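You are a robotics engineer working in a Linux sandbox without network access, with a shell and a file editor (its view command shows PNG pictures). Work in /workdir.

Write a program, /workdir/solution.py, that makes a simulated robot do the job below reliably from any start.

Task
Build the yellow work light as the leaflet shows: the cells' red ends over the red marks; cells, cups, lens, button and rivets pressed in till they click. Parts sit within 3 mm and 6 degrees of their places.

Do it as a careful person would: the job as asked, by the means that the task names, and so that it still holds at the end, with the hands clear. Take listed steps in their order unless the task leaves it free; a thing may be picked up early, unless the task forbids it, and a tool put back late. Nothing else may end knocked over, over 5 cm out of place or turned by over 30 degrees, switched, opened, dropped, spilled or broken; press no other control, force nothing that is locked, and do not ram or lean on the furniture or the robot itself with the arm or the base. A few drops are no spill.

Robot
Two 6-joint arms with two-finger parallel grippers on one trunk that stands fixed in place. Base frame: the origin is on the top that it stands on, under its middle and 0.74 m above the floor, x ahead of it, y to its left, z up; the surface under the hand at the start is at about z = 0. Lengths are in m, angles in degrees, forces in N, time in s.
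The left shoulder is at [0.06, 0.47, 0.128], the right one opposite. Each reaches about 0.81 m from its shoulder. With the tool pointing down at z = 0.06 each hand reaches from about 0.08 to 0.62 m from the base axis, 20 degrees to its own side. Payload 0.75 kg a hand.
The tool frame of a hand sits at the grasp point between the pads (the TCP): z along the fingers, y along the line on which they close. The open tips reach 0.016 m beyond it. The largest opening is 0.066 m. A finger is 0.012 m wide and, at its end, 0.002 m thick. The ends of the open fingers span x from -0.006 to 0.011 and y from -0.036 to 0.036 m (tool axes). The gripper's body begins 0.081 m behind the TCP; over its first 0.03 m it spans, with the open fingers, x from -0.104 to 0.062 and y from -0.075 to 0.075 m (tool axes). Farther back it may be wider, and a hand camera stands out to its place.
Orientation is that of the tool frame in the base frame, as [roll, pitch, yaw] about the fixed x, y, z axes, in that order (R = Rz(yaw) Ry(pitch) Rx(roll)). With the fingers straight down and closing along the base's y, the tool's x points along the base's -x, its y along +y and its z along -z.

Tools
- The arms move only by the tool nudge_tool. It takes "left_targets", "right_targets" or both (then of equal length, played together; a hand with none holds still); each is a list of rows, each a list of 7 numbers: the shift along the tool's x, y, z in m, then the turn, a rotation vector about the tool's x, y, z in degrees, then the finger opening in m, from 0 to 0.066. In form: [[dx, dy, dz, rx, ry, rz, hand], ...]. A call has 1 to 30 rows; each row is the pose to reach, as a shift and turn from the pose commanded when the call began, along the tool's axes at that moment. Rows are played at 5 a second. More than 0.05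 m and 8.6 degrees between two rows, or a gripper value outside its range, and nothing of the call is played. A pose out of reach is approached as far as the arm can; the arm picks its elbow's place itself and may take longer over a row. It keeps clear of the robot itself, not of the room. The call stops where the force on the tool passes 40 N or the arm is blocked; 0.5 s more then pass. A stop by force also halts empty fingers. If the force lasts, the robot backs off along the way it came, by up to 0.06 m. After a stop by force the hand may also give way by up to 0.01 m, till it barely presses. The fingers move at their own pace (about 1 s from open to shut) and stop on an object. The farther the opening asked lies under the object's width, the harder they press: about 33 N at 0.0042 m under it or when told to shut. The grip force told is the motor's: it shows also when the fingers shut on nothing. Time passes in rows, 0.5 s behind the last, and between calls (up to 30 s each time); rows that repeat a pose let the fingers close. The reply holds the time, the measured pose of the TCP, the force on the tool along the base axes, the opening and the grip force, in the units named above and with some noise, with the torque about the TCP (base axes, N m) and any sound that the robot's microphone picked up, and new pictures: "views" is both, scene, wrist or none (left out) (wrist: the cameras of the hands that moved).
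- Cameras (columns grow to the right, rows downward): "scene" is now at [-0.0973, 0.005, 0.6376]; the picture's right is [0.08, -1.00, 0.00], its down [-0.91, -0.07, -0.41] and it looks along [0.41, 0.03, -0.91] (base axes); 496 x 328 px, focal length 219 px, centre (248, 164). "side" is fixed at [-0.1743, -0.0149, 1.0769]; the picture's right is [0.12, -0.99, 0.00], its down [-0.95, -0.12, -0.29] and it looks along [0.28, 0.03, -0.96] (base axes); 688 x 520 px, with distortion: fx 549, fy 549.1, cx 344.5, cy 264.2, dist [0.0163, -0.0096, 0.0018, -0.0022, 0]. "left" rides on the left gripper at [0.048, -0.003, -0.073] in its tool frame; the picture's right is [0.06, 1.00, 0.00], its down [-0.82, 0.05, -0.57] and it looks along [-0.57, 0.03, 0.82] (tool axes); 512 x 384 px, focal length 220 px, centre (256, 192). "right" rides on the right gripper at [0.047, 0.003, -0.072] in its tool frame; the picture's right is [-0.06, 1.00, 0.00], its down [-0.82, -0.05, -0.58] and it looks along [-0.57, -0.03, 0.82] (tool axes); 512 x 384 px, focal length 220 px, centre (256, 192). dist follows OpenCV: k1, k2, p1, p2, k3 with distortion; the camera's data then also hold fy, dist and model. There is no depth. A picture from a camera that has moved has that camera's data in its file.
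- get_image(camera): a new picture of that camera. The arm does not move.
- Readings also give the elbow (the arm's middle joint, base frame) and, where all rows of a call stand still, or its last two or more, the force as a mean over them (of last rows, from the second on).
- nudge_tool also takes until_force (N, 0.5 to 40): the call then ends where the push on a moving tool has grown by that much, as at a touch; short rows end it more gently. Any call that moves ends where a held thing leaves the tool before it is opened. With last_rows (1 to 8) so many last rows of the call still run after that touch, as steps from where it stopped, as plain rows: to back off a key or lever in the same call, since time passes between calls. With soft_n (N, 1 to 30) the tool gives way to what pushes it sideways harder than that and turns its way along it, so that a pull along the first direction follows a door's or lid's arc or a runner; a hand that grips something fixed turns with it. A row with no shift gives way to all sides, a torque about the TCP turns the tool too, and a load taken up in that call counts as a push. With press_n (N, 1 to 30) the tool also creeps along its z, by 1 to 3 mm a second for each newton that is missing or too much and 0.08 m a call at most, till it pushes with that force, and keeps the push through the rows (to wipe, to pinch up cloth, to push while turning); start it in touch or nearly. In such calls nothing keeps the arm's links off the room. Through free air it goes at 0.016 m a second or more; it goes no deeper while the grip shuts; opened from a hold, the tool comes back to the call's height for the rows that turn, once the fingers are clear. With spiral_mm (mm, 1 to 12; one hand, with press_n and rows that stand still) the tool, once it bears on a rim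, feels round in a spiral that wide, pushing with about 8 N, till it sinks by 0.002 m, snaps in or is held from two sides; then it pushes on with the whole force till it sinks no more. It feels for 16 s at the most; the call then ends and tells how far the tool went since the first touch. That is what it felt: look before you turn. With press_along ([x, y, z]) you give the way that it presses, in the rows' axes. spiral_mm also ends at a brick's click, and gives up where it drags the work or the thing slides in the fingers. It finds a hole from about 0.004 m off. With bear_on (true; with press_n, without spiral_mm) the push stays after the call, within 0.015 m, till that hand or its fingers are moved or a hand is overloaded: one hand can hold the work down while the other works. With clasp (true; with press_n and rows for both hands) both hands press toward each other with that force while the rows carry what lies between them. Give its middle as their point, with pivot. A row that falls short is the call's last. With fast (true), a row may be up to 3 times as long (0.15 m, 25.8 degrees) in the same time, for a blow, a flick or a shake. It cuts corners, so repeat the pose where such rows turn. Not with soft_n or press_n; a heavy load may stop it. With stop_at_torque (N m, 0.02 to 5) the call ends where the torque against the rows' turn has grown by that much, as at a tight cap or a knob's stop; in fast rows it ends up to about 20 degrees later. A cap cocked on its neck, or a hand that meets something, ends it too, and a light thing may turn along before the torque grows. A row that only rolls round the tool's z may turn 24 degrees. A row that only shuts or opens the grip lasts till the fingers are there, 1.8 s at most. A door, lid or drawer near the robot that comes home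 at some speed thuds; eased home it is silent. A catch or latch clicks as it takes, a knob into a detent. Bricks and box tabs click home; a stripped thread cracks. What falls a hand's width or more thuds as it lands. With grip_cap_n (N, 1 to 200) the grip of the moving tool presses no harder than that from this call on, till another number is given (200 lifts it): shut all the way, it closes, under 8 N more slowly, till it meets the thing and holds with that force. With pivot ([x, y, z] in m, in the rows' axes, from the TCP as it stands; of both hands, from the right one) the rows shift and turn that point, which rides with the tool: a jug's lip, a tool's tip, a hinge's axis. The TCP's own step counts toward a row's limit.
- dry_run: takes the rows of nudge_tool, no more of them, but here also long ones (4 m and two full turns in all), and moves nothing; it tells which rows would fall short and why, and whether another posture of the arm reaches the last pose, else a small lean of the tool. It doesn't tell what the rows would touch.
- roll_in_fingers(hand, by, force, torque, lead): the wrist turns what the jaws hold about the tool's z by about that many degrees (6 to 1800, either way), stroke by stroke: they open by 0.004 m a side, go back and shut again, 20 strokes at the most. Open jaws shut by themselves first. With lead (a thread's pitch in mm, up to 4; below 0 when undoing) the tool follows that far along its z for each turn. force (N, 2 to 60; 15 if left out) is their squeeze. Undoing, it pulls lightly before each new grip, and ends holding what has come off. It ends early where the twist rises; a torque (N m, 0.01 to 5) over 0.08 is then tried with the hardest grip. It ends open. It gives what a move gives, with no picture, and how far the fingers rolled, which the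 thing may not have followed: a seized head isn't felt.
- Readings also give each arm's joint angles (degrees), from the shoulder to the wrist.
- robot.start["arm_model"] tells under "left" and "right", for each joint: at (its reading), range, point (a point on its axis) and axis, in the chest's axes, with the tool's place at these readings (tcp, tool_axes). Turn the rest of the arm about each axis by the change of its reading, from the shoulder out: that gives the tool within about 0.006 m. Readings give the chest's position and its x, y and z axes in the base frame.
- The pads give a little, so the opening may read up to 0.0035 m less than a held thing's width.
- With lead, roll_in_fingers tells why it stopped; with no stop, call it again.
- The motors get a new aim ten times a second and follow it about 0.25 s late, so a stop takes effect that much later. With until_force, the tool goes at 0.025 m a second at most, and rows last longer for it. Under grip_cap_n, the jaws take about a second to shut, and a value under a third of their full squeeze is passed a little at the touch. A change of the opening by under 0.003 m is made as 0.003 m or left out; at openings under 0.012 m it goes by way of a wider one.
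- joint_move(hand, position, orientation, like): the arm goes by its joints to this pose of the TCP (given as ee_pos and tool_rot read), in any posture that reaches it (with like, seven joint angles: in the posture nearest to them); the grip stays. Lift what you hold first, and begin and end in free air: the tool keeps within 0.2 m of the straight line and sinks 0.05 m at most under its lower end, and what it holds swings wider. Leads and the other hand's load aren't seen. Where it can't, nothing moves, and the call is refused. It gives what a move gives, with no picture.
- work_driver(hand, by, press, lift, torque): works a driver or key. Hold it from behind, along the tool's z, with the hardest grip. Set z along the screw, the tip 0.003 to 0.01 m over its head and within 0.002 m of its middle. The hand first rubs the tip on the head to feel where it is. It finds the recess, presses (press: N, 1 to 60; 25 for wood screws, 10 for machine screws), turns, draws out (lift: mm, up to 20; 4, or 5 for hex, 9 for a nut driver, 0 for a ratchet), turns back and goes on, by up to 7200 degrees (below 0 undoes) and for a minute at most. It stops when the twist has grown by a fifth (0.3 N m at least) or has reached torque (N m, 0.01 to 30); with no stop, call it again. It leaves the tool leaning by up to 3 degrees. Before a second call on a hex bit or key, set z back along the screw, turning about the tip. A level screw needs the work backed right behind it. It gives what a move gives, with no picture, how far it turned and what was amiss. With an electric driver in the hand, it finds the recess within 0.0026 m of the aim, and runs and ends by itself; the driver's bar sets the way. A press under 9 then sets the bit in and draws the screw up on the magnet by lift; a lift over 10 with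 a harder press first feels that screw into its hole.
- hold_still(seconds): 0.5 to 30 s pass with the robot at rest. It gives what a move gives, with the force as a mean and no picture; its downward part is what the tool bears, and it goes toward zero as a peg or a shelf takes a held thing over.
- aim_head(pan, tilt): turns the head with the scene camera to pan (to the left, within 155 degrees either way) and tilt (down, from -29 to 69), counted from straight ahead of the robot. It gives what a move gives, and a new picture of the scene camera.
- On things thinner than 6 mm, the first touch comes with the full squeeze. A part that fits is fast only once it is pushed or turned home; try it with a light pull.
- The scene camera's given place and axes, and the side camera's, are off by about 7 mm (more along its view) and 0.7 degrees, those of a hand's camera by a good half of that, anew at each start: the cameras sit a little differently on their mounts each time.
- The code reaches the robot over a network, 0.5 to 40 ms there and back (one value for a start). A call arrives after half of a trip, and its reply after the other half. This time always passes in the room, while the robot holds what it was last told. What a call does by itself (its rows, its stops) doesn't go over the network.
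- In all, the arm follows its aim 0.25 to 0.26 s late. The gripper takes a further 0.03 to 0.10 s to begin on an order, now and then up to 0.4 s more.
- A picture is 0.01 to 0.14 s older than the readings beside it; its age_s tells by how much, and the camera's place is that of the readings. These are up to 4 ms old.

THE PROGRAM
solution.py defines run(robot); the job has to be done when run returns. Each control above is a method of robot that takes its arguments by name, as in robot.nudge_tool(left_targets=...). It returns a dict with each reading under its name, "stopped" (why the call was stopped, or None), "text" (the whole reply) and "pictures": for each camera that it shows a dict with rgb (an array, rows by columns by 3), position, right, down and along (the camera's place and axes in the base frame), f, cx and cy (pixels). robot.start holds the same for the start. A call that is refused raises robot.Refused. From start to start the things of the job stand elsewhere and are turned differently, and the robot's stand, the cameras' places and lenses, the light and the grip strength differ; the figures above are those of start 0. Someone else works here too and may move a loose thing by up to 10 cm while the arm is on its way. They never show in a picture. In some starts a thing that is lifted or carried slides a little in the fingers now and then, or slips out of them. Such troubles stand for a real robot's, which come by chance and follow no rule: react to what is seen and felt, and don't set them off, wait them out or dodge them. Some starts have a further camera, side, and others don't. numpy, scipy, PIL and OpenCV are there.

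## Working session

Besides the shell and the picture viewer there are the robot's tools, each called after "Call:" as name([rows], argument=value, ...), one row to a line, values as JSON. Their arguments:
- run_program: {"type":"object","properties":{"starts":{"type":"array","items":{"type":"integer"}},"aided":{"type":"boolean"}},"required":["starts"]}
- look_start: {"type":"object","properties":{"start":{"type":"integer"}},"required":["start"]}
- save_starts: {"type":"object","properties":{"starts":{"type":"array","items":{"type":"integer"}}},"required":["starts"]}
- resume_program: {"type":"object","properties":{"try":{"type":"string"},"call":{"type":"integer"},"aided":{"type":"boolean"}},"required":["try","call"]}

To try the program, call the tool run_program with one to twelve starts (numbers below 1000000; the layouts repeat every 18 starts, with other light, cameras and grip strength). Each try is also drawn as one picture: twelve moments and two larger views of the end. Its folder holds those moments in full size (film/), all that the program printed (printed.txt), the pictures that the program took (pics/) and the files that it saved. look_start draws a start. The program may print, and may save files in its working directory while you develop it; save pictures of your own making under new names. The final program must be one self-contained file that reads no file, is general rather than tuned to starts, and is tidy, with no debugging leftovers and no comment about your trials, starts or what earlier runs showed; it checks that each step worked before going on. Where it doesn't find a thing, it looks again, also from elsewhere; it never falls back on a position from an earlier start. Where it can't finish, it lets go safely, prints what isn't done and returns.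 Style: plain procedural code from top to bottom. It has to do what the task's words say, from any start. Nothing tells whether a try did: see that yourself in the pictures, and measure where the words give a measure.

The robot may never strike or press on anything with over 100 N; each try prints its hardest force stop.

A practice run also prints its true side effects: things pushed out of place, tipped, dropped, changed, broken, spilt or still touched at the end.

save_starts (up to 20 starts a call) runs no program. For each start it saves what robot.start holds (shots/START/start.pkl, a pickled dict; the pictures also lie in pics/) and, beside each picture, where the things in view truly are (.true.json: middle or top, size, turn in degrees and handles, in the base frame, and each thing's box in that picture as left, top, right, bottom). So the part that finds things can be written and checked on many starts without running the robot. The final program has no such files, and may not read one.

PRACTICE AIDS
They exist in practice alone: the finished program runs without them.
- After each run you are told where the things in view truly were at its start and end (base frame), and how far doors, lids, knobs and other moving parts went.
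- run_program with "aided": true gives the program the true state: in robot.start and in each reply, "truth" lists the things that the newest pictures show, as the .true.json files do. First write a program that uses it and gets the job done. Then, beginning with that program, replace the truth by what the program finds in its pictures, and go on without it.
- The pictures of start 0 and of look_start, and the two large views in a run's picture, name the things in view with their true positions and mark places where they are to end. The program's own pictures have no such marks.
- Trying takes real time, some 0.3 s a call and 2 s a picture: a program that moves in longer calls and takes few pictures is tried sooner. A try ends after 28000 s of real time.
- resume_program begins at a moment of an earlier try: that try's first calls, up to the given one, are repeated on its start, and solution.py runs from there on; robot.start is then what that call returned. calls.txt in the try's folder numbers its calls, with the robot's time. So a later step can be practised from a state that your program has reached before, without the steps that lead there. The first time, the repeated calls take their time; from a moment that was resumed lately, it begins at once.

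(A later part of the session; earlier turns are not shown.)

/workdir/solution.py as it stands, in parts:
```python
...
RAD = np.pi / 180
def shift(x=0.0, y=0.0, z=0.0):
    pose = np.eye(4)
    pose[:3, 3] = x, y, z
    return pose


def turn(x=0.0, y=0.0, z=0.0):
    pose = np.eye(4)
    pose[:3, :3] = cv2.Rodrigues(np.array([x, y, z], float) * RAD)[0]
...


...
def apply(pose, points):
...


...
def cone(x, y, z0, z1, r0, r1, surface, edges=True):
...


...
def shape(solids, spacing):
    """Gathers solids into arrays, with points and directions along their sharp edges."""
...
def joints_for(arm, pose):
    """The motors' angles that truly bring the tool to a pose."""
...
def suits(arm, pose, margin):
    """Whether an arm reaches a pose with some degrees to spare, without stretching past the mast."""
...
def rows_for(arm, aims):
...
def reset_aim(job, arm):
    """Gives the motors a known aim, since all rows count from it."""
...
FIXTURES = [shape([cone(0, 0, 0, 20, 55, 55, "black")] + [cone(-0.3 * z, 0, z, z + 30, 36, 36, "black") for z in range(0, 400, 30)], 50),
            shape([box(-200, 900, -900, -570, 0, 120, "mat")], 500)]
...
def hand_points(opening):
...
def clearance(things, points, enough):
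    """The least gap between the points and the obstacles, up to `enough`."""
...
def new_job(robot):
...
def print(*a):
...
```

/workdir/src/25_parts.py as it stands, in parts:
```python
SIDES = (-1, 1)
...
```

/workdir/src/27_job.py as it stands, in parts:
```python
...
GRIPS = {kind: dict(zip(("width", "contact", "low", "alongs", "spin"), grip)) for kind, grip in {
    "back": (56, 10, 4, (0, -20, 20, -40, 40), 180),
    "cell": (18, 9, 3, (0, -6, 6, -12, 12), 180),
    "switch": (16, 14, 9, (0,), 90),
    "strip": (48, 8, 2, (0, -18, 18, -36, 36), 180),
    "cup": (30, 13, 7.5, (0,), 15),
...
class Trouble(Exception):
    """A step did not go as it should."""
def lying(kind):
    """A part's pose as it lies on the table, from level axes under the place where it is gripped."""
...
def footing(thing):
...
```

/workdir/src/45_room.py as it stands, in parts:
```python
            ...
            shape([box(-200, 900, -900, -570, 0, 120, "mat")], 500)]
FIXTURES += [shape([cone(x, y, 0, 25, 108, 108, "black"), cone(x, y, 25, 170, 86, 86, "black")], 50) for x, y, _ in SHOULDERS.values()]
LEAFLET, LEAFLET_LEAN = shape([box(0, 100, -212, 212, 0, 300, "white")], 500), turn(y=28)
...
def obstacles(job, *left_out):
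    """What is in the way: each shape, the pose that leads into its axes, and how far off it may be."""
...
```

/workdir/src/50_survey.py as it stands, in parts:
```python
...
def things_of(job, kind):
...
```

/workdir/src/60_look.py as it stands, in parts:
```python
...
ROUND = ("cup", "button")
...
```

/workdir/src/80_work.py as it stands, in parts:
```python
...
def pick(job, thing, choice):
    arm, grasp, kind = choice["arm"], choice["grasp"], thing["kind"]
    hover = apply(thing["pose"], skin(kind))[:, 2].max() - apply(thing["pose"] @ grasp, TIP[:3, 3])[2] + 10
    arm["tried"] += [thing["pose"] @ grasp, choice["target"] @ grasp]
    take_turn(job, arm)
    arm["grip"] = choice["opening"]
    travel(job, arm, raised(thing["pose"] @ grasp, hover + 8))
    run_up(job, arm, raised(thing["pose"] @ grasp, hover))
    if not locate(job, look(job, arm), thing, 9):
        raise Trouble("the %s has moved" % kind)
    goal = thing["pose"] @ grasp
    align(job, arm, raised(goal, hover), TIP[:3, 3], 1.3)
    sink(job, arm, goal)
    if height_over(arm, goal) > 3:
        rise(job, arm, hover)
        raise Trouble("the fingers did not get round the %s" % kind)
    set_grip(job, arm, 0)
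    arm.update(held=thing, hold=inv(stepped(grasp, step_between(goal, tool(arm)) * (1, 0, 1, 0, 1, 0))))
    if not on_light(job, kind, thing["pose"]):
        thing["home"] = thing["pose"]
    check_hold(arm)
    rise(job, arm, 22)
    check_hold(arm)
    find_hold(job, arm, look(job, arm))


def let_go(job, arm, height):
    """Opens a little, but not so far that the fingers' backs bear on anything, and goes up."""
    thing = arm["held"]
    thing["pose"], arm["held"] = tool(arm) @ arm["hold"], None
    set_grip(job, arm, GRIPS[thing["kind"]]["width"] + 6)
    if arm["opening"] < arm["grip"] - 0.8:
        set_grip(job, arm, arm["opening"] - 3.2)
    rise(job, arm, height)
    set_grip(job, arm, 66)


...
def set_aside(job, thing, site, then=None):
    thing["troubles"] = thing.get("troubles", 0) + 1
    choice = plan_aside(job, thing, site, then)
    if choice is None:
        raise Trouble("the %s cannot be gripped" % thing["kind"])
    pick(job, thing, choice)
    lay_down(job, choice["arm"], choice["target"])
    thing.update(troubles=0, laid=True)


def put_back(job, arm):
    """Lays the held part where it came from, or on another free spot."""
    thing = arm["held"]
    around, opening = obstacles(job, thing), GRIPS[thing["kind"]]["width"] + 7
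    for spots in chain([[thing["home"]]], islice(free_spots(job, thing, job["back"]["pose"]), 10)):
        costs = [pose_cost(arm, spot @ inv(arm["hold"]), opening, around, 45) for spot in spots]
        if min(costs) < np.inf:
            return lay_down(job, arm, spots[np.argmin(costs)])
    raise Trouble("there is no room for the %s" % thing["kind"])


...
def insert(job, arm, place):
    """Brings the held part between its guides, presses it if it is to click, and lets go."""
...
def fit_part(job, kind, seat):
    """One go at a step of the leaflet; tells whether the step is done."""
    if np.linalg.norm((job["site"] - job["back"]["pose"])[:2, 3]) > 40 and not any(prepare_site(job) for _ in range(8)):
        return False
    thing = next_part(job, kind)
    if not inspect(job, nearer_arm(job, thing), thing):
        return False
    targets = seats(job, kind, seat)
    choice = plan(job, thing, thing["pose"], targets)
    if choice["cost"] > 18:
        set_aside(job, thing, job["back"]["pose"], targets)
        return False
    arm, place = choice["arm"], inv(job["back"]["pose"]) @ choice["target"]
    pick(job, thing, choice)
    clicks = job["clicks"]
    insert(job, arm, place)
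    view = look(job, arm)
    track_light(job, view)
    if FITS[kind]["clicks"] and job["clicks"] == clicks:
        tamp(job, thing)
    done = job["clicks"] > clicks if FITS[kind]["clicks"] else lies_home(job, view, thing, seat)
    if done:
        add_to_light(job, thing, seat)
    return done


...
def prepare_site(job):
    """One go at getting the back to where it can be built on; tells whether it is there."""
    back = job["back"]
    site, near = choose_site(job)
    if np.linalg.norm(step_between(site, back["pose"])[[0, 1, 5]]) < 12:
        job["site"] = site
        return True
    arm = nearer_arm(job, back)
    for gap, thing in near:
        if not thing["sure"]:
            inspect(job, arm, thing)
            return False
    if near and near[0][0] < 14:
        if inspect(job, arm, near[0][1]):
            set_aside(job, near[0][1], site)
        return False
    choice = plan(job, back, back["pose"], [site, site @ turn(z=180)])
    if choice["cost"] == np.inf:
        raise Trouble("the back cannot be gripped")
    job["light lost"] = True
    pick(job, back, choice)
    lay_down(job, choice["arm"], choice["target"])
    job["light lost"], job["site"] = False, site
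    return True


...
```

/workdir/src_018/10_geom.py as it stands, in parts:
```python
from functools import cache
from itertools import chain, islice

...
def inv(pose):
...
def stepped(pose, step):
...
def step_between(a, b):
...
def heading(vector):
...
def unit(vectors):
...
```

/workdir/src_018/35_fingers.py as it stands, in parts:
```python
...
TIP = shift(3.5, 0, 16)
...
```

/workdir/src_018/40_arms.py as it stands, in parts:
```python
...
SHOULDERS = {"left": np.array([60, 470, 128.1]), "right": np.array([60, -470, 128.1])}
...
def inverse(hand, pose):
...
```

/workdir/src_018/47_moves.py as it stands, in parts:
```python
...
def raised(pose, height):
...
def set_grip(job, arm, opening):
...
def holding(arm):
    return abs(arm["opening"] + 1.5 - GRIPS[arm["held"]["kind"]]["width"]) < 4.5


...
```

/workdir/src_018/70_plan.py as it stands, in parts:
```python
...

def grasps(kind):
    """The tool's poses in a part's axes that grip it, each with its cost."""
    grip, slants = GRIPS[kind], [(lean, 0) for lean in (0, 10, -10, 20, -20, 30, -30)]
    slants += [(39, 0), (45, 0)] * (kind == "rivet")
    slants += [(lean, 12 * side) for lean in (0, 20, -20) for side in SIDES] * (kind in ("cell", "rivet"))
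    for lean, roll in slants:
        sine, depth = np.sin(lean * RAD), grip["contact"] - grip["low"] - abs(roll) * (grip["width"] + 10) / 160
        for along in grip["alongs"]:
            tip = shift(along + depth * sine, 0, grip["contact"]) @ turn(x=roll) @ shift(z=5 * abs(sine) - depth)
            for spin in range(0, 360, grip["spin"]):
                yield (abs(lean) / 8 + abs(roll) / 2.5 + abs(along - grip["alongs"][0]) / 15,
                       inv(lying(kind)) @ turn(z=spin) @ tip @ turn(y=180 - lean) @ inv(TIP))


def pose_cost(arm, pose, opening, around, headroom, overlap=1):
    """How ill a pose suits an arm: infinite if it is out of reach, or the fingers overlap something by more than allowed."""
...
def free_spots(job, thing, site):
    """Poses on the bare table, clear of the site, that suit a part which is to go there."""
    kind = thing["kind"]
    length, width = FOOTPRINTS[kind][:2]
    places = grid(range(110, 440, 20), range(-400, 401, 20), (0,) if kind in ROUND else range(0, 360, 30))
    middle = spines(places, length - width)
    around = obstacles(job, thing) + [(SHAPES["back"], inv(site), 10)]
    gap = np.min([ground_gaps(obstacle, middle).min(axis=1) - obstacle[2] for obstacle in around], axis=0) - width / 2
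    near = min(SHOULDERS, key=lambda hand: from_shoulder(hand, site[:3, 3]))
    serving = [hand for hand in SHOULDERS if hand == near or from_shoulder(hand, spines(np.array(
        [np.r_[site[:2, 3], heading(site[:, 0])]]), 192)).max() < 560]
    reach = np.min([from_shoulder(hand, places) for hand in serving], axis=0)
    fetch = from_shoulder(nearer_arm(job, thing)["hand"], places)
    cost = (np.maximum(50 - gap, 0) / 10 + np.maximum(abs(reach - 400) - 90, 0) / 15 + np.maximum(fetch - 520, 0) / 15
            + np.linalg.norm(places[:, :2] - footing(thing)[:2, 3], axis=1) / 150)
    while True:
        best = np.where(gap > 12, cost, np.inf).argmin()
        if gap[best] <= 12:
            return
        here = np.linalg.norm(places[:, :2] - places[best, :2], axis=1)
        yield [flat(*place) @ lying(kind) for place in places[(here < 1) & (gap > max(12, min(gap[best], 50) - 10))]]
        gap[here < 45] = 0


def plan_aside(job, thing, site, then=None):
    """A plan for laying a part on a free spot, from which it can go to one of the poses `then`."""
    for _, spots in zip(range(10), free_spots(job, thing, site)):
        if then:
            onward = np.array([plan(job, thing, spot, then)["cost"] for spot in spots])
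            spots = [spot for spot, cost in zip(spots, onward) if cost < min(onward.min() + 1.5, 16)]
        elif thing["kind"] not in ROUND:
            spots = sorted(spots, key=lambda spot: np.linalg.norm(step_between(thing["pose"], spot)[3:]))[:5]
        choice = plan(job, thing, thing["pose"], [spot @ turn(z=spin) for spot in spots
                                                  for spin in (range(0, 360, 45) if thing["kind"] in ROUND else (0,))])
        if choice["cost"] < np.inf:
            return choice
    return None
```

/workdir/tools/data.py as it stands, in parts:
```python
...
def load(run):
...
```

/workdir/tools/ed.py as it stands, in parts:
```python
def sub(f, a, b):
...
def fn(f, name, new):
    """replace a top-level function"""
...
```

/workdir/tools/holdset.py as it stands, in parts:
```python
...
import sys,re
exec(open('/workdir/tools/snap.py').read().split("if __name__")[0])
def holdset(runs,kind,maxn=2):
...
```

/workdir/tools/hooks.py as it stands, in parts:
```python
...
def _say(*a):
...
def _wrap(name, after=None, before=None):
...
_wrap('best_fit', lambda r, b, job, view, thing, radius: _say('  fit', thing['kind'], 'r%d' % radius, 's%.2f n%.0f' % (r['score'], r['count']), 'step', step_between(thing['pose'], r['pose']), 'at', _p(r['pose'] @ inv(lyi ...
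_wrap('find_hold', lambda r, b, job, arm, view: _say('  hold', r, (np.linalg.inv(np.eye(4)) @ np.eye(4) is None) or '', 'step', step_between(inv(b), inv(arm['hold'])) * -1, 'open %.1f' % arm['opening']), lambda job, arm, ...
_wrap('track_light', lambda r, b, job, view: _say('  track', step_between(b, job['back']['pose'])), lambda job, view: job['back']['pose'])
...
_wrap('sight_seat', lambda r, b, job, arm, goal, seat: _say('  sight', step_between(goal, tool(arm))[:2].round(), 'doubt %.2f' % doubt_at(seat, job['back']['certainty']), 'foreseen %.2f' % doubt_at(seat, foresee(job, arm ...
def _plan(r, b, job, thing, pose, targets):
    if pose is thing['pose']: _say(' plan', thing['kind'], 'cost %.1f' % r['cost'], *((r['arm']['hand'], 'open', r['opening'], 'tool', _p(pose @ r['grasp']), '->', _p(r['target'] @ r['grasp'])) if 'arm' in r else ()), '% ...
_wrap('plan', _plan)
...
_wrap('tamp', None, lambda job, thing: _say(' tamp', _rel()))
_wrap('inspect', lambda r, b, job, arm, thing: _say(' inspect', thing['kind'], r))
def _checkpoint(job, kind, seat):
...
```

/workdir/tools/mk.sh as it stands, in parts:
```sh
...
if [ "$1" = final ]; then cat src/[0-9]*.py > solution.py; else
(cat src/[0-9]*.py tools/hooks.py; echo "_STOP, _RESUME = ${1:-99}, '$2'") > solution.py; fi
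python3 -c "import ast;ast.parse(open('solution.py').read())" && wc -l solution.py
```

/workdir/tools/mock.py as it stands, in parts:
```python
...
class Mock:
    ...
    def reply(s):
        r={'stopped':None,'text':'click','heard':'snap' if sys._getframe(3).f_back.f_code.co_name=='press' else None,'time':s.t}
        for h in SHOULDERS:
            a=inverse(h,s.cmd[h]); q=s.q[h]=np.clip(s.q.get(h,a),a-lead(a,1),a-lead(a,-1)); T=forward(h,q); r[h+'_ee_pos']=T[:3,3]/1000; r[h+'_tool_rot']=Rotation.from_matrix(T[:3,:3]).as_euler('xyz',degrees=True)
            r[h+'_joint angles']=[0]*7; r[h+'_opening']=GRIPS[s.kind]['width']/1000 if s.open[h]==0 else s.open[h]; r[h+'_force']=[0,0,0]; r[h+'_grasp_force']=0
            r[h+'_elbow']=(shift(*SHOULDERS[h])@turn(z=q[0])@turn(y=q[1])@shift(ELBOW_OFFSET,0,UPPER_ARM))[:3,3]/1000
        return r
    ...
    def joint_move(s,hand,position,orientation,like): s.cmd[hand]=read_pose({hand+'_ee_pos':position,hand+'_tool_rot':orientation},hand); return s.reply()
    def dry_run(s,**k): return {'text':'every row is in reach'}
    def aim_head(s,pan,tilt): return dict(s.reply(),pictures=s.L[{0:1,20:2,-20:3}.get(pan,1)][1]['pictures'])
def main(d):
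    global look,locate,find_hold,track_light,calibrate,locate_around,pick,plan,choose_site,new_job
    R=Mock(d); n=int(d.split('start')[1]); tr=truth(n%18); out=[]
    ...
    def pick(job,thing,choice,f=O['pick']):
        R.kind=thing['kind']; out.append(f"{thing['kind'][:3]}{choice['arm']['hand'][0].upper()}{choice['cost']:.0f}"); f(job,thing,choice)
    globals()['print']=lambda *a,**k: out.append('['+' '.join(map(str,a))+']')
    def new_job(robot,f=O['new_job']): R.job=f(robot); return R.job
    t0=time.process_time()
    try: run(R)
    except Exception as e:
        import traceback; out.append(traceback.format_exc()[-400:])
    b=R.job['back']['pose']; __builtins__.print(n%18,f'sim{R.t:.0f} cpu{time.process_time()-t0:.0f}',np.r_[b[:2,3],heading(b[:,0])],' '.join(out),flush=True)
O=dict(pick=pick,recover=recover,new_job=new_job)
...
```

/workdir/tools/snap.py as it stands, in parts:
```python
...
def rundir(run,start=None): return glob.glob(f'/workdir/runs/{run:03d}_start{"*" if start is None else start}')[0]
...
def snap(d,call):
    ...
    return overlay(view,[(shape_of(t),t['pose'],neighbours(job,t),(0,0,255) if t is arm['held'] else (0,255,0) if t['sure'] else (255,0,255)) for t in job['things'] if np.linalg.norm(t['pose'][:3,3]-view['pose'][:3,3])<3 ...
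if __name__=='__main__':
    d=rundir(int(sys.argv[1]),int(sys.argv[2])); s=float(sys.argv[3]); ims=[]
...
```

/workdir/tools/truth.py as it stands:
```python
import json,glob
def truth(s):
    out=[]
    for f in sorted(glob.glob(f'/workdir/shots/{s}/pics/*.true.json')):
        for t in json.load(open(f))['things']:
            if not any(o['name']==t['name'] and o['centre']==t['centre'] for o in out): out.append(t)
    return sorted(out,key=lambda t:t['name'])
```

```bash
cd /workdir; cp solution.py /tmp/sol_019.py; rm -rf src_019; cp -r src src_019; (cat src/[0-9]*.py; cat <<'E'

def run(robot):
    import pickle, time
    job = new_job(robot); arm = job["arms"]["left"]; reset_aim(job, arm)
    rng = np.random.default_rng(1); out = []; t0 = time.time()
    cones = [(shape([cone(60, 470, 25, 170, 65, 65, "black")], 50), np.eye(4), 0)]
    plate = [(FIXTURES[2], np.eye(4), 0)]
    while len(out) < 900 and time.time() - t0 < 900:
        a, r, z = rng.uniform(-110, 10), rng.uniform(110, 210), rng.uniform(16, 60)
        T = shift(60 + r * np.cos(a * RAD), 470 + r * np.sin(a * RAD), z) @ turn(z=rng.uniform(0, 360)) @ turn(x=rng.choice([0, 0, 12, -12])) @ turn(y=180 - rng.uniform(-30, 45))
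        if not suits(arm, T, 3): continue
        gap = clearance(cones, apply(T, hand_points(25)), 80)
        if not -15 < gap < 45: continue
        far = shift(120 * np.cos(a * RAD), 120 * np.sin(a * RAD), 60) @ T
        if not suits(arm, far, 0): continue
        q0, q1 = joints_for(arm, far), joints_for(arm, T)
        arm["grip"] = 25
        try: rep = robot.dry_run(**rows_for(arm, list(np.linspace(arm["aim"], q0, 7)[1:]) + list(np.linspace(q0, q1, 4)[1:])))
        except robot.Refused as e: out.append((T, gap, 'REFUSED ' + str(e))); continue
        out.append((T, gap, rep["text"]))
    pickle.dump(out, open("map.pkl", "wb")); print(len(out), time.time() - t0)
E
) > solution.py
```

```text
(no output)
```

Call:
run_program(starts=[57], aided=true)

```text
start 57: the program ran to its end; ended at 35 s after 901 calls; force stops 0; side effects: none; picture: runs/020_start57/film.png
truly, at the start (base frame, m): work light back middle [0.244, 0.138, 0.022], turned 4.0 degrees; switch board middle [0.471, 0.184, 0.012], turned 139.0 degrees; lamp strip middle [0.132, -0.164, 0.006], turned 141.0 degrees; work light front middle [0.372, -0.312, 0.017], turned -95.0 degrees; lithium cell middle [0.36, 0.509, 0.009], turned 9.0 degrees; lithium cell middle [0.293, 0.389, 0.012], turned 163.0 degrees; beam cup middle [0.394, 0.007, 0.008], turned 61.0 degrees; beam cup middle [0.398, 0.099, 0.008], turned 42.0 degrees; beam cup middle [0.282, -0.092, 0.008], turned -140.0 degrees; beam cup middle [0.317, -0.019, 0.008], turned -71.0 degrees; bar lens middle [0.472, -0.084, 0.006], turned -104.0 degrees; rubber button middle [0.255, 0.023, 0.009], turned 75.0 degrees; push rivet middle [0.295, 0.046, 0.006], turned -160.0 degrees; push rivet middle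 [0.476, 0.233, 0.006], turned 58.0 degrees; push rivet middle [0.486, 0.091, 0.006], turned -10.0 degrees; push rivet middle [0.336, 0.231, 0.006], turned 41.0 degrees
truly, at the end (base frame, m): work light back middle [0.244, 0.138, 0.022], turned 4.0 degrees; switch board middle [0.471, 0.184, 0.012], turned 139.0 degrees; lamp strip middle [0.132, -0.164, 0.006], turned 141.0 degrees; work light front middle [0.372, -0.312, 0.017], turned -95.0 degrees; lithium cell middle [0.36, 0.509, 0.009], turned 9.0 degrees; lithium cell middle [0.293, 0.389, 0.012], turned 163.0 degrees; beam cup middle [0.394, 0.007, 0.008], turned 61.0 degrees; beam cup middle [0.398, 0.099, 0.008], turned 42.0 degrees; beam cup middle [0.282, -0.092, 0.008], turned -140.0 degrees; beam cup middle [0.317, -0.019, 0.008], turned -71.0 degrees; bar lens middle [0.472, -0.084, 0.006], turned -104.0 degrees; rubber button middle [0.255, 0.023, 0.009], turned 75.0 degrees; push rivet middle [0.295, 0.046, 0.006], turned -160.0 degrees; push rivet middle [0.476, 0.233, 0.006], turned 58.0 degrees; push rivet middle [0.486, 0.091, 0.006], turned -10.0 degrees; push rivet middle [0.336, 0.231, 0.006], turned 41.0 degrees
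900 261.12738513946533
```

```bash
cd /workdir; cp /tmp/sol_019.py solution.py; cat > /tmp/mp.py <<'E'
import sys,re,collections; sys.argv=['x']
exec(open('/workdir/tools/snap.py').read().split("if __name__")[0])
D=pickle.load(open('runs/020_start57/map.pkl','rb'))
print(collections.Counter(re.sub(r'-?[\d.]+','#',t)[:130] for T,g,t in D).most_common(8))
bad=np.array(['would meet' in t for T,g,t in D]); ok=np.array(['fall short' not in t and 'REF' not in t for T,g,t in D]); G=np.array([g for T,g,t in D])
for a in range(-15,45,5): m=(G>=a)&(G<a+5); print(a,(bad&m).sum(),(ok&m).sum())
import matplotlib; matplotlib.use('Agg'); import matplotlib.pyplot as P
E
python3 /tmp/mp.py
```

```text
[('every row is in reach', 432), ("left hand would fall short: row # (row #: the arm would meet the robot's body; short by # m and # degrees; no clear posture reache", 377), ('left hand would fall short: row #, #, #, # (row #: joint # at its end (# is at the shoulder); short by # m and # degrees; another ', 30), ('left hand would fall short: row #, #, #, #, # (row #: joint # at its end (# is at the shoulder); short by # m and # degrees; anoth', 27), ('left hand would fall short: row #, #, #, # (row #: joint # at its end (# is at the shoulder); short by # m and # degrees; no clear', 20), ("left hand would fall short: row #, # (row #: the arm would meet the robot's body; short by # m and # degrees; no clear posture rea", 9), ('left hand would fall short: row #, #, #, #, # (row #: joint # at its end (# is at the shoulder); short by # m and # degrees; no cl', 3), ('left hand would fall short: row #, #, #, #, #, # (row #: joint # at its end (# is at the shoulder); short by # m and # degrees; no', 1)]
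-15 49 9
-10 54 12
-5 52 13
0 41 29
5 53 32
10 38 32
15 34 43
20 26 32
25 23 50
30 10 53
35 4 65
40 2 62Traceback (most recent call last):
  File "/tmp/mp.py", line 7, in <module>
    import matplotlib; matplotlib.use('Agg'); import matplotlib.pyplot as P
    ^^^^^^^^^^^^^^^^^
ModuleNotFoundError: No module named 'matplotlib'
```

```bash
cd /workdir; cat > /tmp/mp2.py <<'E'
import sys,re,collections; sys.argv=['x']
exec(open('/workdir/tools/snap.py').read().split("if __name__")[0])
D=[d for d in pickle.load(open('runs/020_start57/map.pkl','rb')) if 'would meet' in d[2] or 'fall short' not in d[2]]
bad=np.array(['would meet' in t for T,g,t in D]); T=np.array([d[0] for d in D]); short=np.array([float(re.search(r'short by ([\d.]+)',t).group(1))*1000 if b else 0 for (_,_,t),b in zip(D,bad)])
S=np.array([60,470,0.]); P=T[:,:3,3]-S; r=np.hypot(*P[:,:2].T)
loc=np.einsum('nji,nj->ni',T[:,:3,:3],np.array([60,470,90.])-T[:,:3,3])   # base point in tool axes
im=np.full((700,1400,3),255,np.uint8)
for l,b,rr,p in zip(loc,bad,r,P):
    c=(0,0,255) if b else (0,160,0)
    cv2.circle(im,(int(350+l[0]*1.5),int(350-l[1]*1.5)),3,c,-1)
    cv2.circle(im,(int(700+(rr-90)*5),int(650-p[2]*9)),3,c,-1)
cv2.rectangle(im,(350-156,350-112),(350+93,350+112),(0,0,0)); cv2.imwrite('v/a.png',im)
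def gap(x):
    x=x.reshape(-1); z0,z1=x[:2]; out=[]
    for cx,cy,cz,R in x[2:].reshape(-1,4):
        for s in (-1,1):
            p=T[:,:3,:3]@np.array([cx,s*cy,cz])+P; out.append(np.linalg.norm(p-np.c_[0*r,0*r,np.clip(p[:,2],z0,z1)],axis=1)-R)
    return np.min(out,0)
from scipy.optimize import minimize
rng=np.random.default_rng(0)
for K in (1,2,3):
    best=None
    for t in range(8):
        x0=np.r_[10,110,np.c_[rng.uniform(-60,50,K),rng.uniform(0,50,K),rng.uniform(-150,0,K),rng.uniform(90,140,K)].ravel()]
        f=minimize(lambda x:np.logaddexp(0,gap(x)*np.where(bad,1,-1)/2).mean(),x0,method='BFGS')
        if best is None or f.fun<best.fun: best=f
    g=gap(best.x); print(K,best.fun,((g<0)!=bad).sum(),best.x.round())
E
python3 /tmp/mp2.py
```

```text
1 0.2938050119819802 86 [ 10.  42.  -4.  29. -65. 158.]
2 0.22904480758760748 71 [ 10.  41.  -6.  24. -93. 167.   1.  39. -37. 138.]
3 0.20294649007206003 66 [ 10.  45.  -4.  35. -32. 136.  29.  63. -35. 107.  -8.  22. -98. 168.]
```

View /workdir/v/a.png

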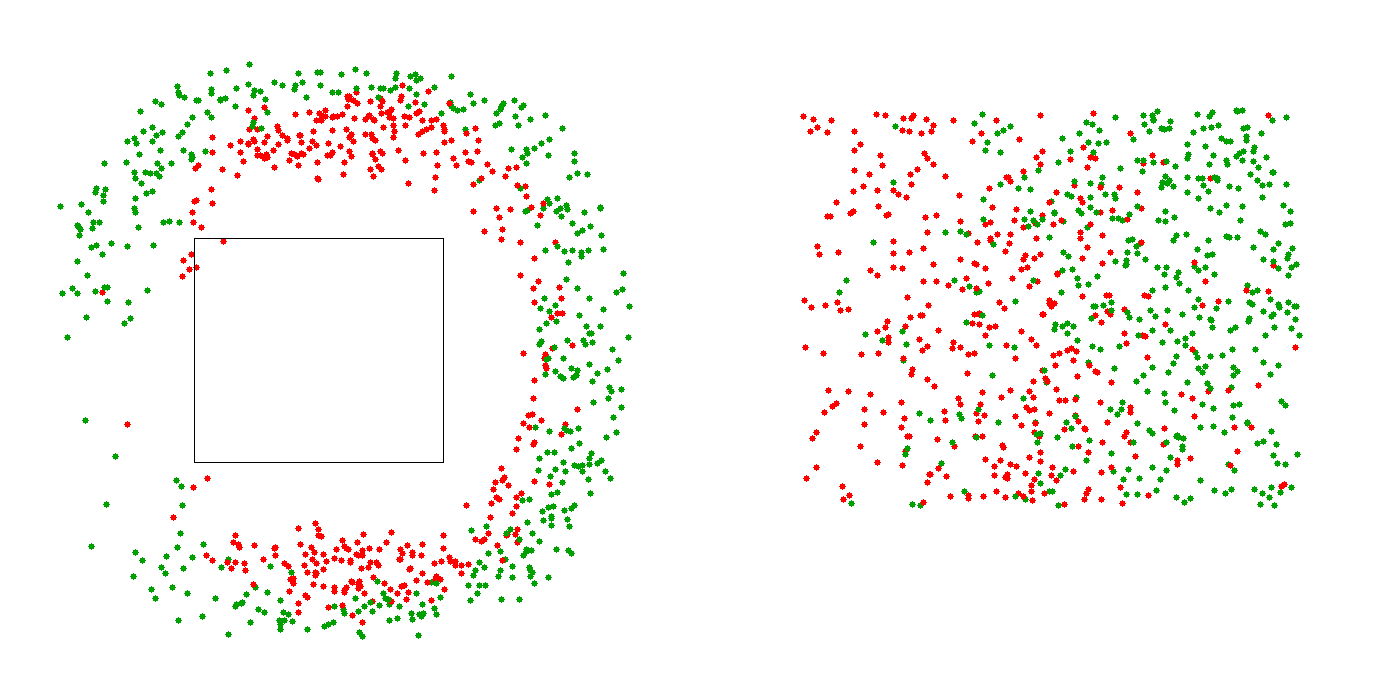

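```bash
cd /workdir; cat > /tmp/mp3.py <<'E'
exec(open('/tmp/mp2.py').read().split("im=np.full")[0])
from scipy.optimize import minimize
az=np.degrees(np.arctan2(P[:,1],P[:,0])); W=np.array([inverse('left',t) for t in T])
def box_gap(p,lo,hi):
    g=np.maximum(lo-p,p-hi); return np.linalg.norm(np.maximum(g,0),axis=-1)+np.minimum(g.max(-1),0)
def gap(x,mode):
    hx0,hx1,hy,z0,z1,R,b0,b1,by,bz=x[:10]
    pts=np.array([(a,s*hy,z) for a in (hx0,(hx0+hx1)/2,hx1) for s in (-1,-.5,0,.5,1) for z in (z0,(z0+z1)/2,z1)])
    p=np.einsum('nij,kj->nki',T[:,:3,:3],pts)+P[:,None]
    if mode=='turn':
        c,s=np.cos(W[:,:1]*RAD),np.sin(W[:,:1]*RAD); p=np.dstack([c*p[...,0]+s*p[...,1],c*p[...,1]-s*p[...,0],p[...,2]])
    return box_gap(p,np.array([-b0,-by,-50]),np.array([b1,by,bz])).min(1)-R
rng=np.random.default_rng(0)
for mode in ('fixed','turn'):
    best=None
    for t in range(5):
        x0=np.array([-20,20,50,-110,-80,50,50,50,50,80.])+rng.normal(0,10,10)
        f=minimize(lambda x:np.logaddexp(0,gap(x,mode)*np.where(bad,1,-1)/2).mean(),x0,method='BFGS')
        if best is None or f.fun<best.fun: best=f
    g=gap(best.x,mode); print(mode,best.fun,((g<0)!=bad).sum(),best.x.round())
    print([(a,int(((g<0)&~bad&m).sum()),int(((g>0)&bad&m).sum())) for a in range(-110,10,15) for m in [(az>=a)&(az<a+15)]])
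E
python3 /tmp/mp3.py
```

```text
fixed 0.24612358127516637 69 [-16.   9.  43. -95. -51. 110.  34.  18.  14.  76.]
[(-110, 3, 4), (-95, 5, 4), (-80, 3, 5), (-65, 6, 2), (-50, 4, 6), (-35, 7, 4), (-20, 3, 3), (-5, 4, 6)]
turn 0.2703965473962344 78 [ -16.    8.   40. -107.  -57.   78.   52.   55.    6.   88.]
[(-110, 3, 4), (-95, 7, 1), (-80, 8, 5), (-65, 8, 2), (-50, 3, 9), (-35, 3, 7), (-20, 3, 4), (-5, 5, 6)]
```

```bash
cd /workdir; cat > /tmp/mp4.py <<'E'
import sys; sys.argv=['x']
exec(open('/workdir/tools/snap.py').read().split("if __name__")[0])
def own(T):
    return min(np.linalg.norm(p-(0,0,np.clip(p[2],10,41)))-R for cx,cy,cz,R in ((-6,24,-93,167),(1,39,-37,138)) for s in (-1,1) for p in [apply(T,(cx,s*cy,cz))-(60,470,0)])
cones=[(shape([cone(60,470,25,170,65,65,'black')],50),np.eye(4),0)]; plate=[(shape([cone(60,470,0,25,108,108,'black')],50),np.eye(4),0)]
for st,ck,kind in ((69,608,'rivet'),(72,546,'rivet')):
    d=rundir(19,st); F=sorted(glob.glob(d+'/ck_*.pkl')); job=pickle.loads(pickle.load(open(F[-1],'rb'))[2]); th=things_of(job,kind)[0]; arm=job['arms']['left']
    f=footing(th); print(st,f[:3,3],heading(f[:,0]),heading(f[:3,3]-SHOULDERS['left']))
    for yaw in (0,-30,30):
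      out=[]
      for c,g in grasps(kind):
        T=f@turn(z=yaw)@lying(kind)@g; pts=apply(T,hand_points(20))
        if suits(arm,T,4) and suits(arm,raised(T,70),1): out.append((round(own(T)),round(own(raised(T,20))),round(clearance(cones,pts,60)),round(clearance(plate,pts,60)),round(c,1)))
      print(yaw,sorted(out)[::-1][:7])
E
python3 /tmp/mp4.py
```

```text
69 [181.93 409.07  -0.07] 81.16879033664392 -26.553952037748417
0 [(-18, -13, 17, 14, 7.3), (-19, -14, 16, 13, 7.3), (-21, -18, -2, 11, 5.6), (-23, -20, -8, 10, 4.9), (-24, -21, 1, 10, 3.8), (-25, -19, 11, 11, 4.8), (-26, -21, 11, 10, 4.8)]
-30 [(-21, -16, 18, 14, 7.3), (-22, -16, 18, 14, 7.3), (-25, -23, -4, 10, 5.6), (-26, -20, 15, 11, 4.8), (-27, -21, 15, 11, 4.8), (-27, -24, -7, 9, 4.9), (-28, -25, -2, 9, 3.8)]
30 [(2, 4, 12, 16, 4.9), (0, 4, 23, 16, 7.3), (0, 3, 33, 16, 3.8), (-4, 1, -10, 15, 7.3), (-4, -1, -8, 14, 3.8), (-7, -3, 14, 13, 2.5), (-10, -8, 12, 10, 7.3)]
72 [ 71.65 344.26  -0.01] -6.213852048870149 -84.70524251776828
0 [(-31, -25, 8, 4, 7.3), (-32, -26, 8, 4, 7.3), (-35, -33, -14, 1, 5.6), (-36, -29, 5, 2, 4.8), (-37, -31, 5, 1, 4.8), (-37, -34, -16, 1, 4.9), (-38, -35, -12, 0, 3.8)]
-30 [(-12, -10, -3, 4, 4.9), (-14, -9, 10, 6, 7.3), (-14, -11, 17, 4, 3.8), (-17, -12, -15, 4, 7.3), (-18, -15, -23, 3, 3.8), (-21, -17, -1, 2, 2.5), (-25, -21, -39, 0, 2.5)]
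30 [(-27, -22, 6, 4, 7.3), (-29, -23, 5, 3, 7.3), (-29, -27, -11, 2, 5.6), (-32, -29, -18, 1, 4.9), (-33, -30, -8, 0, 3.8), (-34, -28, 1, 1, 4.8), (-36, -30, 1, 1, 4.8)]
```

```bash
cd /workdir; sed -i 's/for yaw in (0,-30,30)/for yaw in (-45,45,-60,60,90)/' /tmp/mp4.py; python3 /tmp/mp4.py; python3 - <<'E'
import sys; sys.path.insert(0,'/workdir/tools')
from truth import truth
import numpy as np
for L in range(18):
    for t in truth(L):
        c=np.array(t['centre'][:2])*1000
        for s in (1,-1):
            d=c-(60,470*s)
            if np.hypot(*d)<185 and 'torch' not in t['name']: print(L,t['name'],c.round(),'r %.0f'%np.hypot(*d),'yaw-radial %.0f'%((t['yaw']+90*('rivet' in t['name'])-np.degrees(np.arctan2(d[1],d[0]))+90)%180-90))
E
```

```text
69 [181.93 409.07  -0.07] 81.16879033664392 -26.553952037748417
-45 [(-12, -8, 16, 14, 7.3), (-12, -10, 5, 12, 5.6), (-15, -10, 9, 13, 7.3), (-15, -12, -6, 11, 4.9), (-17, -14, 9, 11, 3.8), (-20, -16, -16, 10, 3.8), (-22, -17, 3, 10, 4.8)]
45 [(12, 14, 44, 17, 3.8), (8, 12, 34, 18, 7.3), (5, 8, 26, 17, 2.5), (4, 8, -10, 17, 7.3), (4, 5, 19, 16, 7.3), (0, 3, -13, 15, 2.5), (-3, 0, 9, 14, 1.2)]
-60 [(1, 3, 20, 15, 5.6), (-2, 0, 6, 15, 4.9), (-4, 1, 20, 16, 7.3), (-4, -2, 26, 14, 3.8), (-7, -2, -6, 14, 7.3), (-8, -5, -13, 12, 3.8), (-11, -7, 8, 12, 2.5)]
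60 [(22, 24, 49, 20, 3.8), (16, 20, 34, 21, 7.3), (16, 18, 30, 21, 7.3), (15, 18, 29, 20, 2.5), (11, 16, -1, 20, 7.3), (7, 10, 11, 19, 1.2), (6, 14, 0, 20, 7.3)]
90 [(19, 21, 47, 19, 3.8), (13, 17, 35, 20, 7.3), (12, 13, 27, 20, 7.3), (11, 14, 28, 19, 2.5), (9, 13, -4, 19, 7.3), (3, 7, 9, 17, 1.2), (-4, 2, 2, 16, 4.8)]
72 [ 71.65 344.26  -0.01] -6.213852048870149 -84.70524251776828
-45 [(-2, 0, 33, 7, 3.8), (-5, 0, 20, 8, 7.3), (-6, -3, -6, 6, 3.8), (-9, -4, -22, 6, 7.3), (-9, -6, 16, 5, 2.5), (-11, -9, 6, 4, 7.3), (-14, -10, -29, 3, 2.5)]
45 [(-16, -14, 2, 4, 5.6), (-18, -13, 7, 5, 7.3), (-19, -16, -11, 3, 4.9), (-21, -16, -7, 4, 7.3), (-21, -18, 7, 2, 3.8), (-24, -21, -27, 2, 3.8), (-27, -23, -10, 0, 2.5)]
-60 [(8, 11, 37, 9, 3.8), (3, 7, 26, 10, 7.3), (2, 4, 17, 10, 7.3), (1, 4, 17, 9, 2.5), (-1, 4, -14, 9, 7.3), (-7, -3, -1, 7, 1.2), (-13, -8, -7, 5, 4.8)]
60 [(-9, -5, 14, 7, 7.3), (-9, -6, 26, 6, 3.8), (-13, -8, -20, 5, 7.3), (-13, -9, -16, 4, 3.8), (-15, -12, 7, 3, 2.5), (-18, -16, 2, 2, 7.3), (-20, -16, -38, 1, 2.5)]
90 [(13, 15, 40, 10, 3.8), (7, 11, 24, 11, 7.3), (7, 9, 21, 11, 7.3), (6, 9, 20, 10, 2.5), (2, 7, -10, 11, 7.3), (-2, 5, -10, 10, 7.3), (-2, 1, 1, 10, 1.2)]
0 beam cup [ 193. -353.] r 177 yaw-radial -42
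0 push rivet [ 86. 344.] r 129 yaw-radial 42
1 beam cup [ 220. -388.] r 180 yaw-radial -87
4 rubber button [216. 434.] r 160 yaw-radial -85
5 switch board [197. 463.] r 137 yaw-radial 84
7 push rivet [218. 397.] r 174 yaw-radial -68
7 switch board [214. 513.] r 160 yaw-radial 63
9 lamp strip [ 121. -301.] r 180 yaw-radial -42
10 lithium cell [154. 342.] r 159 yaw-radial 48
12 lithium cell [229. 545.] r 185 yaw-radial -47
13 beam cup [ 210. -393.] r 169 yaw-radial -47
14 lithium cell [218. 430.] r 163 yaw-radial 39
15 beam cup [ 146. -367.] r 134 yaw-radial 52
15 push rivet [175. 360.] r 159 yaw-radial 53
15 push rivet [189. 420.] r 138 yaw-radial -40
17 lithium cell [ 71. 325.] r 145 yaw-radial -55
```

```bash
cd /workdir; cat > /tmp/e3.py <<'E'
exec(open('/workdir/tools/ed.py').read())
sub('45_room.py','cone(x, y, 25, 170, 86, 86, "black")','cone(x, y, 25, 170, 60, 60, "black")')
fn('70_plan.py','grasps','''
def grasps(kind):
    """The tool's poses in a part's axes that grip it, each with its cost and the part's width there."""
    grip, level = GRIPS[kind], [(lean, 0) for lean in (0, 10, -10, 20, -20, 30, -30) + (39, 45) * (kind == "rivet")]
    rolled = [(lean, 12 * side) for lean in (0, 20, -20) for side in SIDES] * (kind in ("cell", "rivet"))
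    by_ends = [(DEAREST, 23, shift(7) @ turn(z=90), level)] * (kind == "rivet")
    for cost, width, way, slants in [(0, grip["width"], np.eye(4), level + rolled)] + by_ends:
        for (lean, roll), along, spin in product(slants, grip["alongs"], range(0, 360, grip["spin"])):
            sine, depth = np.sin(lean * RAD), grip["contact"] - grip["low"] - abs(roll) * (width + 10) / 160
            tip = shift(along + depth * sine, 0, grip["contact"]) @ turn(x=roll) @ shift(z=5 * abs(sine) - depth)
            yield (cost + abs(lean) / 8 + abs(roll) / 2.5 + abs(along - grip["alongs"][0]) / 15, width,
                   inv(lying(kind)) @ way @ turn(z=spin) @ tip @ turn(y=180 - lean) @ inv(TIP))
''')
sub('70_plan.py','''def grasps(kind):''','''# A part that cannot be taken to its seat at a lower cost is first laid down elsewhere.
DEAREST = 18


def grasps(kind):''')
sub('10_geom.py','chain, islice','chain, islice, product')
fn('70_plan.py','plan','''
def admitted(job, arm, pose, opening):
    """Whether the robot, which keeps clear of itself, lets a hand come to a pose beside its own arm's base."""
    inward = (SHOULDERS[arm["hand"]] - pose[:3, 3]) * (1, 1, 0)
    rows = rows_for(dict(arm, grip=opening), [joints_for(arm, shift(*3 * unit(inward)) @ pose)])
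    return np.linalg.norm(inward) > 220 or "no clear posture" not in job["robot"].dry_run(**rows)["text"]


def plan(job, thing, pose, targets, limit=np.inf):
    """The best arm, grasp, opening and target for bringing a part from a pose to one of the targets, or None."""
    around, best = obstacles(job, thing), None
    for arm in (arm for arm in job["arms"].values() if arm["known"]):
        for cost, width, grasp in grasps(thing["kind"]):
            if cost >= limit:
                continue
            extra, opening = min((pose_cost(arm, pose @ grasp, width + room, around, 70, 5) + (11 - room) / 4, min(width + room, 66))
                                 for room in (11, 6, 4))
            for target in targets if cost + extra < limit and admitted(job, arm, pose @ grasp, opening) else ():
                camera = apply(target @ grasp, (60, 0, 0)) - job["back"]["pose"][:3, 3]
                total = cost + extra + min(np.linalg.norm(camera[:2]), 160) / 80 + 5 * ((target @ grasp)[2, 0] < -0.6)
                total += pose_cost(arm, target @ grasp, width + 6, around, 45) if total < limit else 0
                if total < limit:
                    limit = total
                    best = {"cost": total, "arm": arm, "grasp": grasp, "width": width, "opening": opening, "target": target}
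    return best
''')
fn('70_plan.py','plan_aside','''
def plan_aside(job, thing, site, then=None):
    """A plan for laying a part on a free spot, from which it can go to one of the poses `then`, or None."""
    for spots in islice(free_spots(job, thing, site), 10):
        if then:
            onward = [(choice["cost"], spot) for spot in spots if (choice := plan(job, thing, spot, then, DEAREST - 2))]
            spots = [spot for cost, spot in onward if cost < min(cost for cost, _ in onward) + 1.5]
        elif thing["kind"] not in ROUND:
            spots = sorted(spots, key=lambda spot: np.linalg.norm(step_between(thing["pose"], spot)[3:]))[:5]
        spots = [spot @ turn(z=spin) for spot in spots for spin in (range(0, 360, 45) if thing["kind"] in ROUND else (0,))]
        if spots and (choice := plan(job, thing, thing["pose"], spots)):
            return choice
    return None
''')
sub('47_moves.py','''GRIPS[arm["held"]["kind"]]["width"]) < 4.5''','''arm["width"]) < 4.5''')
sub('80_work.py','arm.update(held=thing, hold=','arm.update(held=thing, width=choice["width"], hold=')
sub('80_work.py','set_grip(job, arm, GRIPS[thing["kind"]]["width"] + 6)','set_grip(job, arm, arm["width"] + 6)')
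sub('80_work.py','''    around, opening = obstacles(job, thing), GRIPS[thing["kind"]]["width"] + 7
''','''    around = obstacles(job, thing)
''')
sub('80_work.py','inv(arm["hold"]), opening, around, 45) for spot','inv(arm["hold"]), arm["width"] + 7, around, 45) for spot')
sub('80_work.py','''    choice = plan(job, thing, thing["pose"], targets)
    if choice["cost"] > 18:''','''    choice = plan(job, thing, thing["pose"], targets, DEAREST)
    if choice is None:''')
sub('80_work.py','''    if choice["cost"] == np.inf:
        raise Trouble("the back''','''    if choice is None:
        raise Trouble("the back''')
sub('tools/hooks.py','''def _plan(r, b, job, thing, pose, targets):
    if pose is thing['pose']: _say(' plan', thing['kind'], 'cost %.1f' % r['cost'],''','''def _plan(r, b, job, thing, pose, targets, *a):
    r = r or {'cost': np.inf}
    if pose is thing['pose']: _say(' plan', thing['kind'], 'cost %.1f' % r['cost'],''')
sub('tools/hooks.py',"""_say('  hold', r, (np.linalg.inv(np.eye(4)) @ np.eye(4) is None) or '', 'step'""","""_say('  hold', b is not arm['hold'], 'step'""")
sub('tools/hooks.py',"_wrap('inspect',","_wrap('held_level', lambda r, b, *a: _say('  level', r))\n_wrap('correct_depth', lambda r, b, arm, early: early > 0 and _say('  depth %.1f' % early))\n_wrap('inspect',")
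sub('tools/mock.py',"""    def dry_run(s,**k): return {'text':'every row is in reach'}""","""    def dry_run(s,**k):
        (h,rows),=k.items(); h=h.split('_')[0]; T=stepped(s.cmd[h],np.array(rows[-1][:6])*[1000,1000,1000,1,1,1]); s.dry=getattr(s,'dry',0)+1
        g=min(np.linalg.norm(p-(0,0,np.clip(p[2],10,41)))-R for cx,cy,cz,R in ((-6,24,-93,167),(1,39,-37,138)) for e in (-1,1) for p in [apply(T,(cx,e*cy,cz))-SHOULDERS[h]*(1,1,0)])
        return {'text':'no clear posture' if g<0 else 'fine'}""")
sub('tools/mock.py',"GRIPS[s.kind]['width']/1000","s.width/1000")
sub('tools/mock.py',"R.kind=thing['kind'];","R.width=choice['width'];")
sub('tools/mock.py',"cpu{time.process_time()-t0:.0f}'","cpu{time.process_time()-t0:.0f} dry{getattr(R,\"dry\",0)}'")
E
python3 /tmp/e3.py; grep -n 'GRIPS\[' src/*; (OMP_NUM_THREADS=1 timeout 560 python3 tools/mock.py 0 4 5 7 > /tmp/m1.txt 2>&1 &) ; OMP_NUM_THREADS=1 timeout 560 python3 tools/mock.py 15 17 10 14 1 > /tmp/m2.txt 2>&1; sleep 15; cat /tmp/m1.txt /tmp/m2.txt | cut -c1-260
```

```text
src/70_plan.py:13:    grip, level = GRIPS[kind], [(lean, 0) for lean in (0, 10, -10, 20, -20, 30, -30) + (39, 45) * (kind == "rivet")]
15 sim862 cpu47 dry41 [226. -24.  30.] views43 cupL2 bacL1 views50 celL5 celL3 swiR3 strR1 cupL1 cupR2 cupR1 cupR0 froR1 lenR6 butL5 rivL5 rivR13 rivL6 rivR12 rivL3 rivL11 rivL17 [The work light is built.]
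17 sim817 cpu22 dry72 [ 226.  -24. -150.] views51 bacR1 views40 celL7 celL3 celL4 swiL3 strR1 cupR0 cupR0 cupL1 cupR1 froR1 lenL5 butL7 rivL11 rivL11 rivL2 rivL11 rivR10 [The work light is built.]
10 sim848 cpu26 dry17 [238. -36.  15.] views41 celR2 bacR1 views37 celR4 celL5 swiL3 strR1 cupR1 cupR1 cupR1 cupR1 froR1 lenL6 butL5 rivR2 rivR12 rivL3 rivR13 rivR11 rivL11 [The work light is built.]
14 sim820 cpu31 dry26 [238.  36. 165.] views54 bacL1 views37 celL3 celL4 swiR3 strL3 cupR1 cupR1 cupR1 cupR1 froR1 lenR6 butL5 rivL19 rivL11 rivL2 rivR12 rivL11 rivL2 rivL11 [The work light is built.]
1 sim786 cpu24 dry57 [154.  60. -75.] views56 bacR2 views49 celL5 celL3 swiL6 strR2 cupR2 cupR1 cupR1 cupR1 froR1 lenL6 butR6 rivL11 rivL11 rivL11 rivL2 rivL13 rivL12 [The work light is built.]
```

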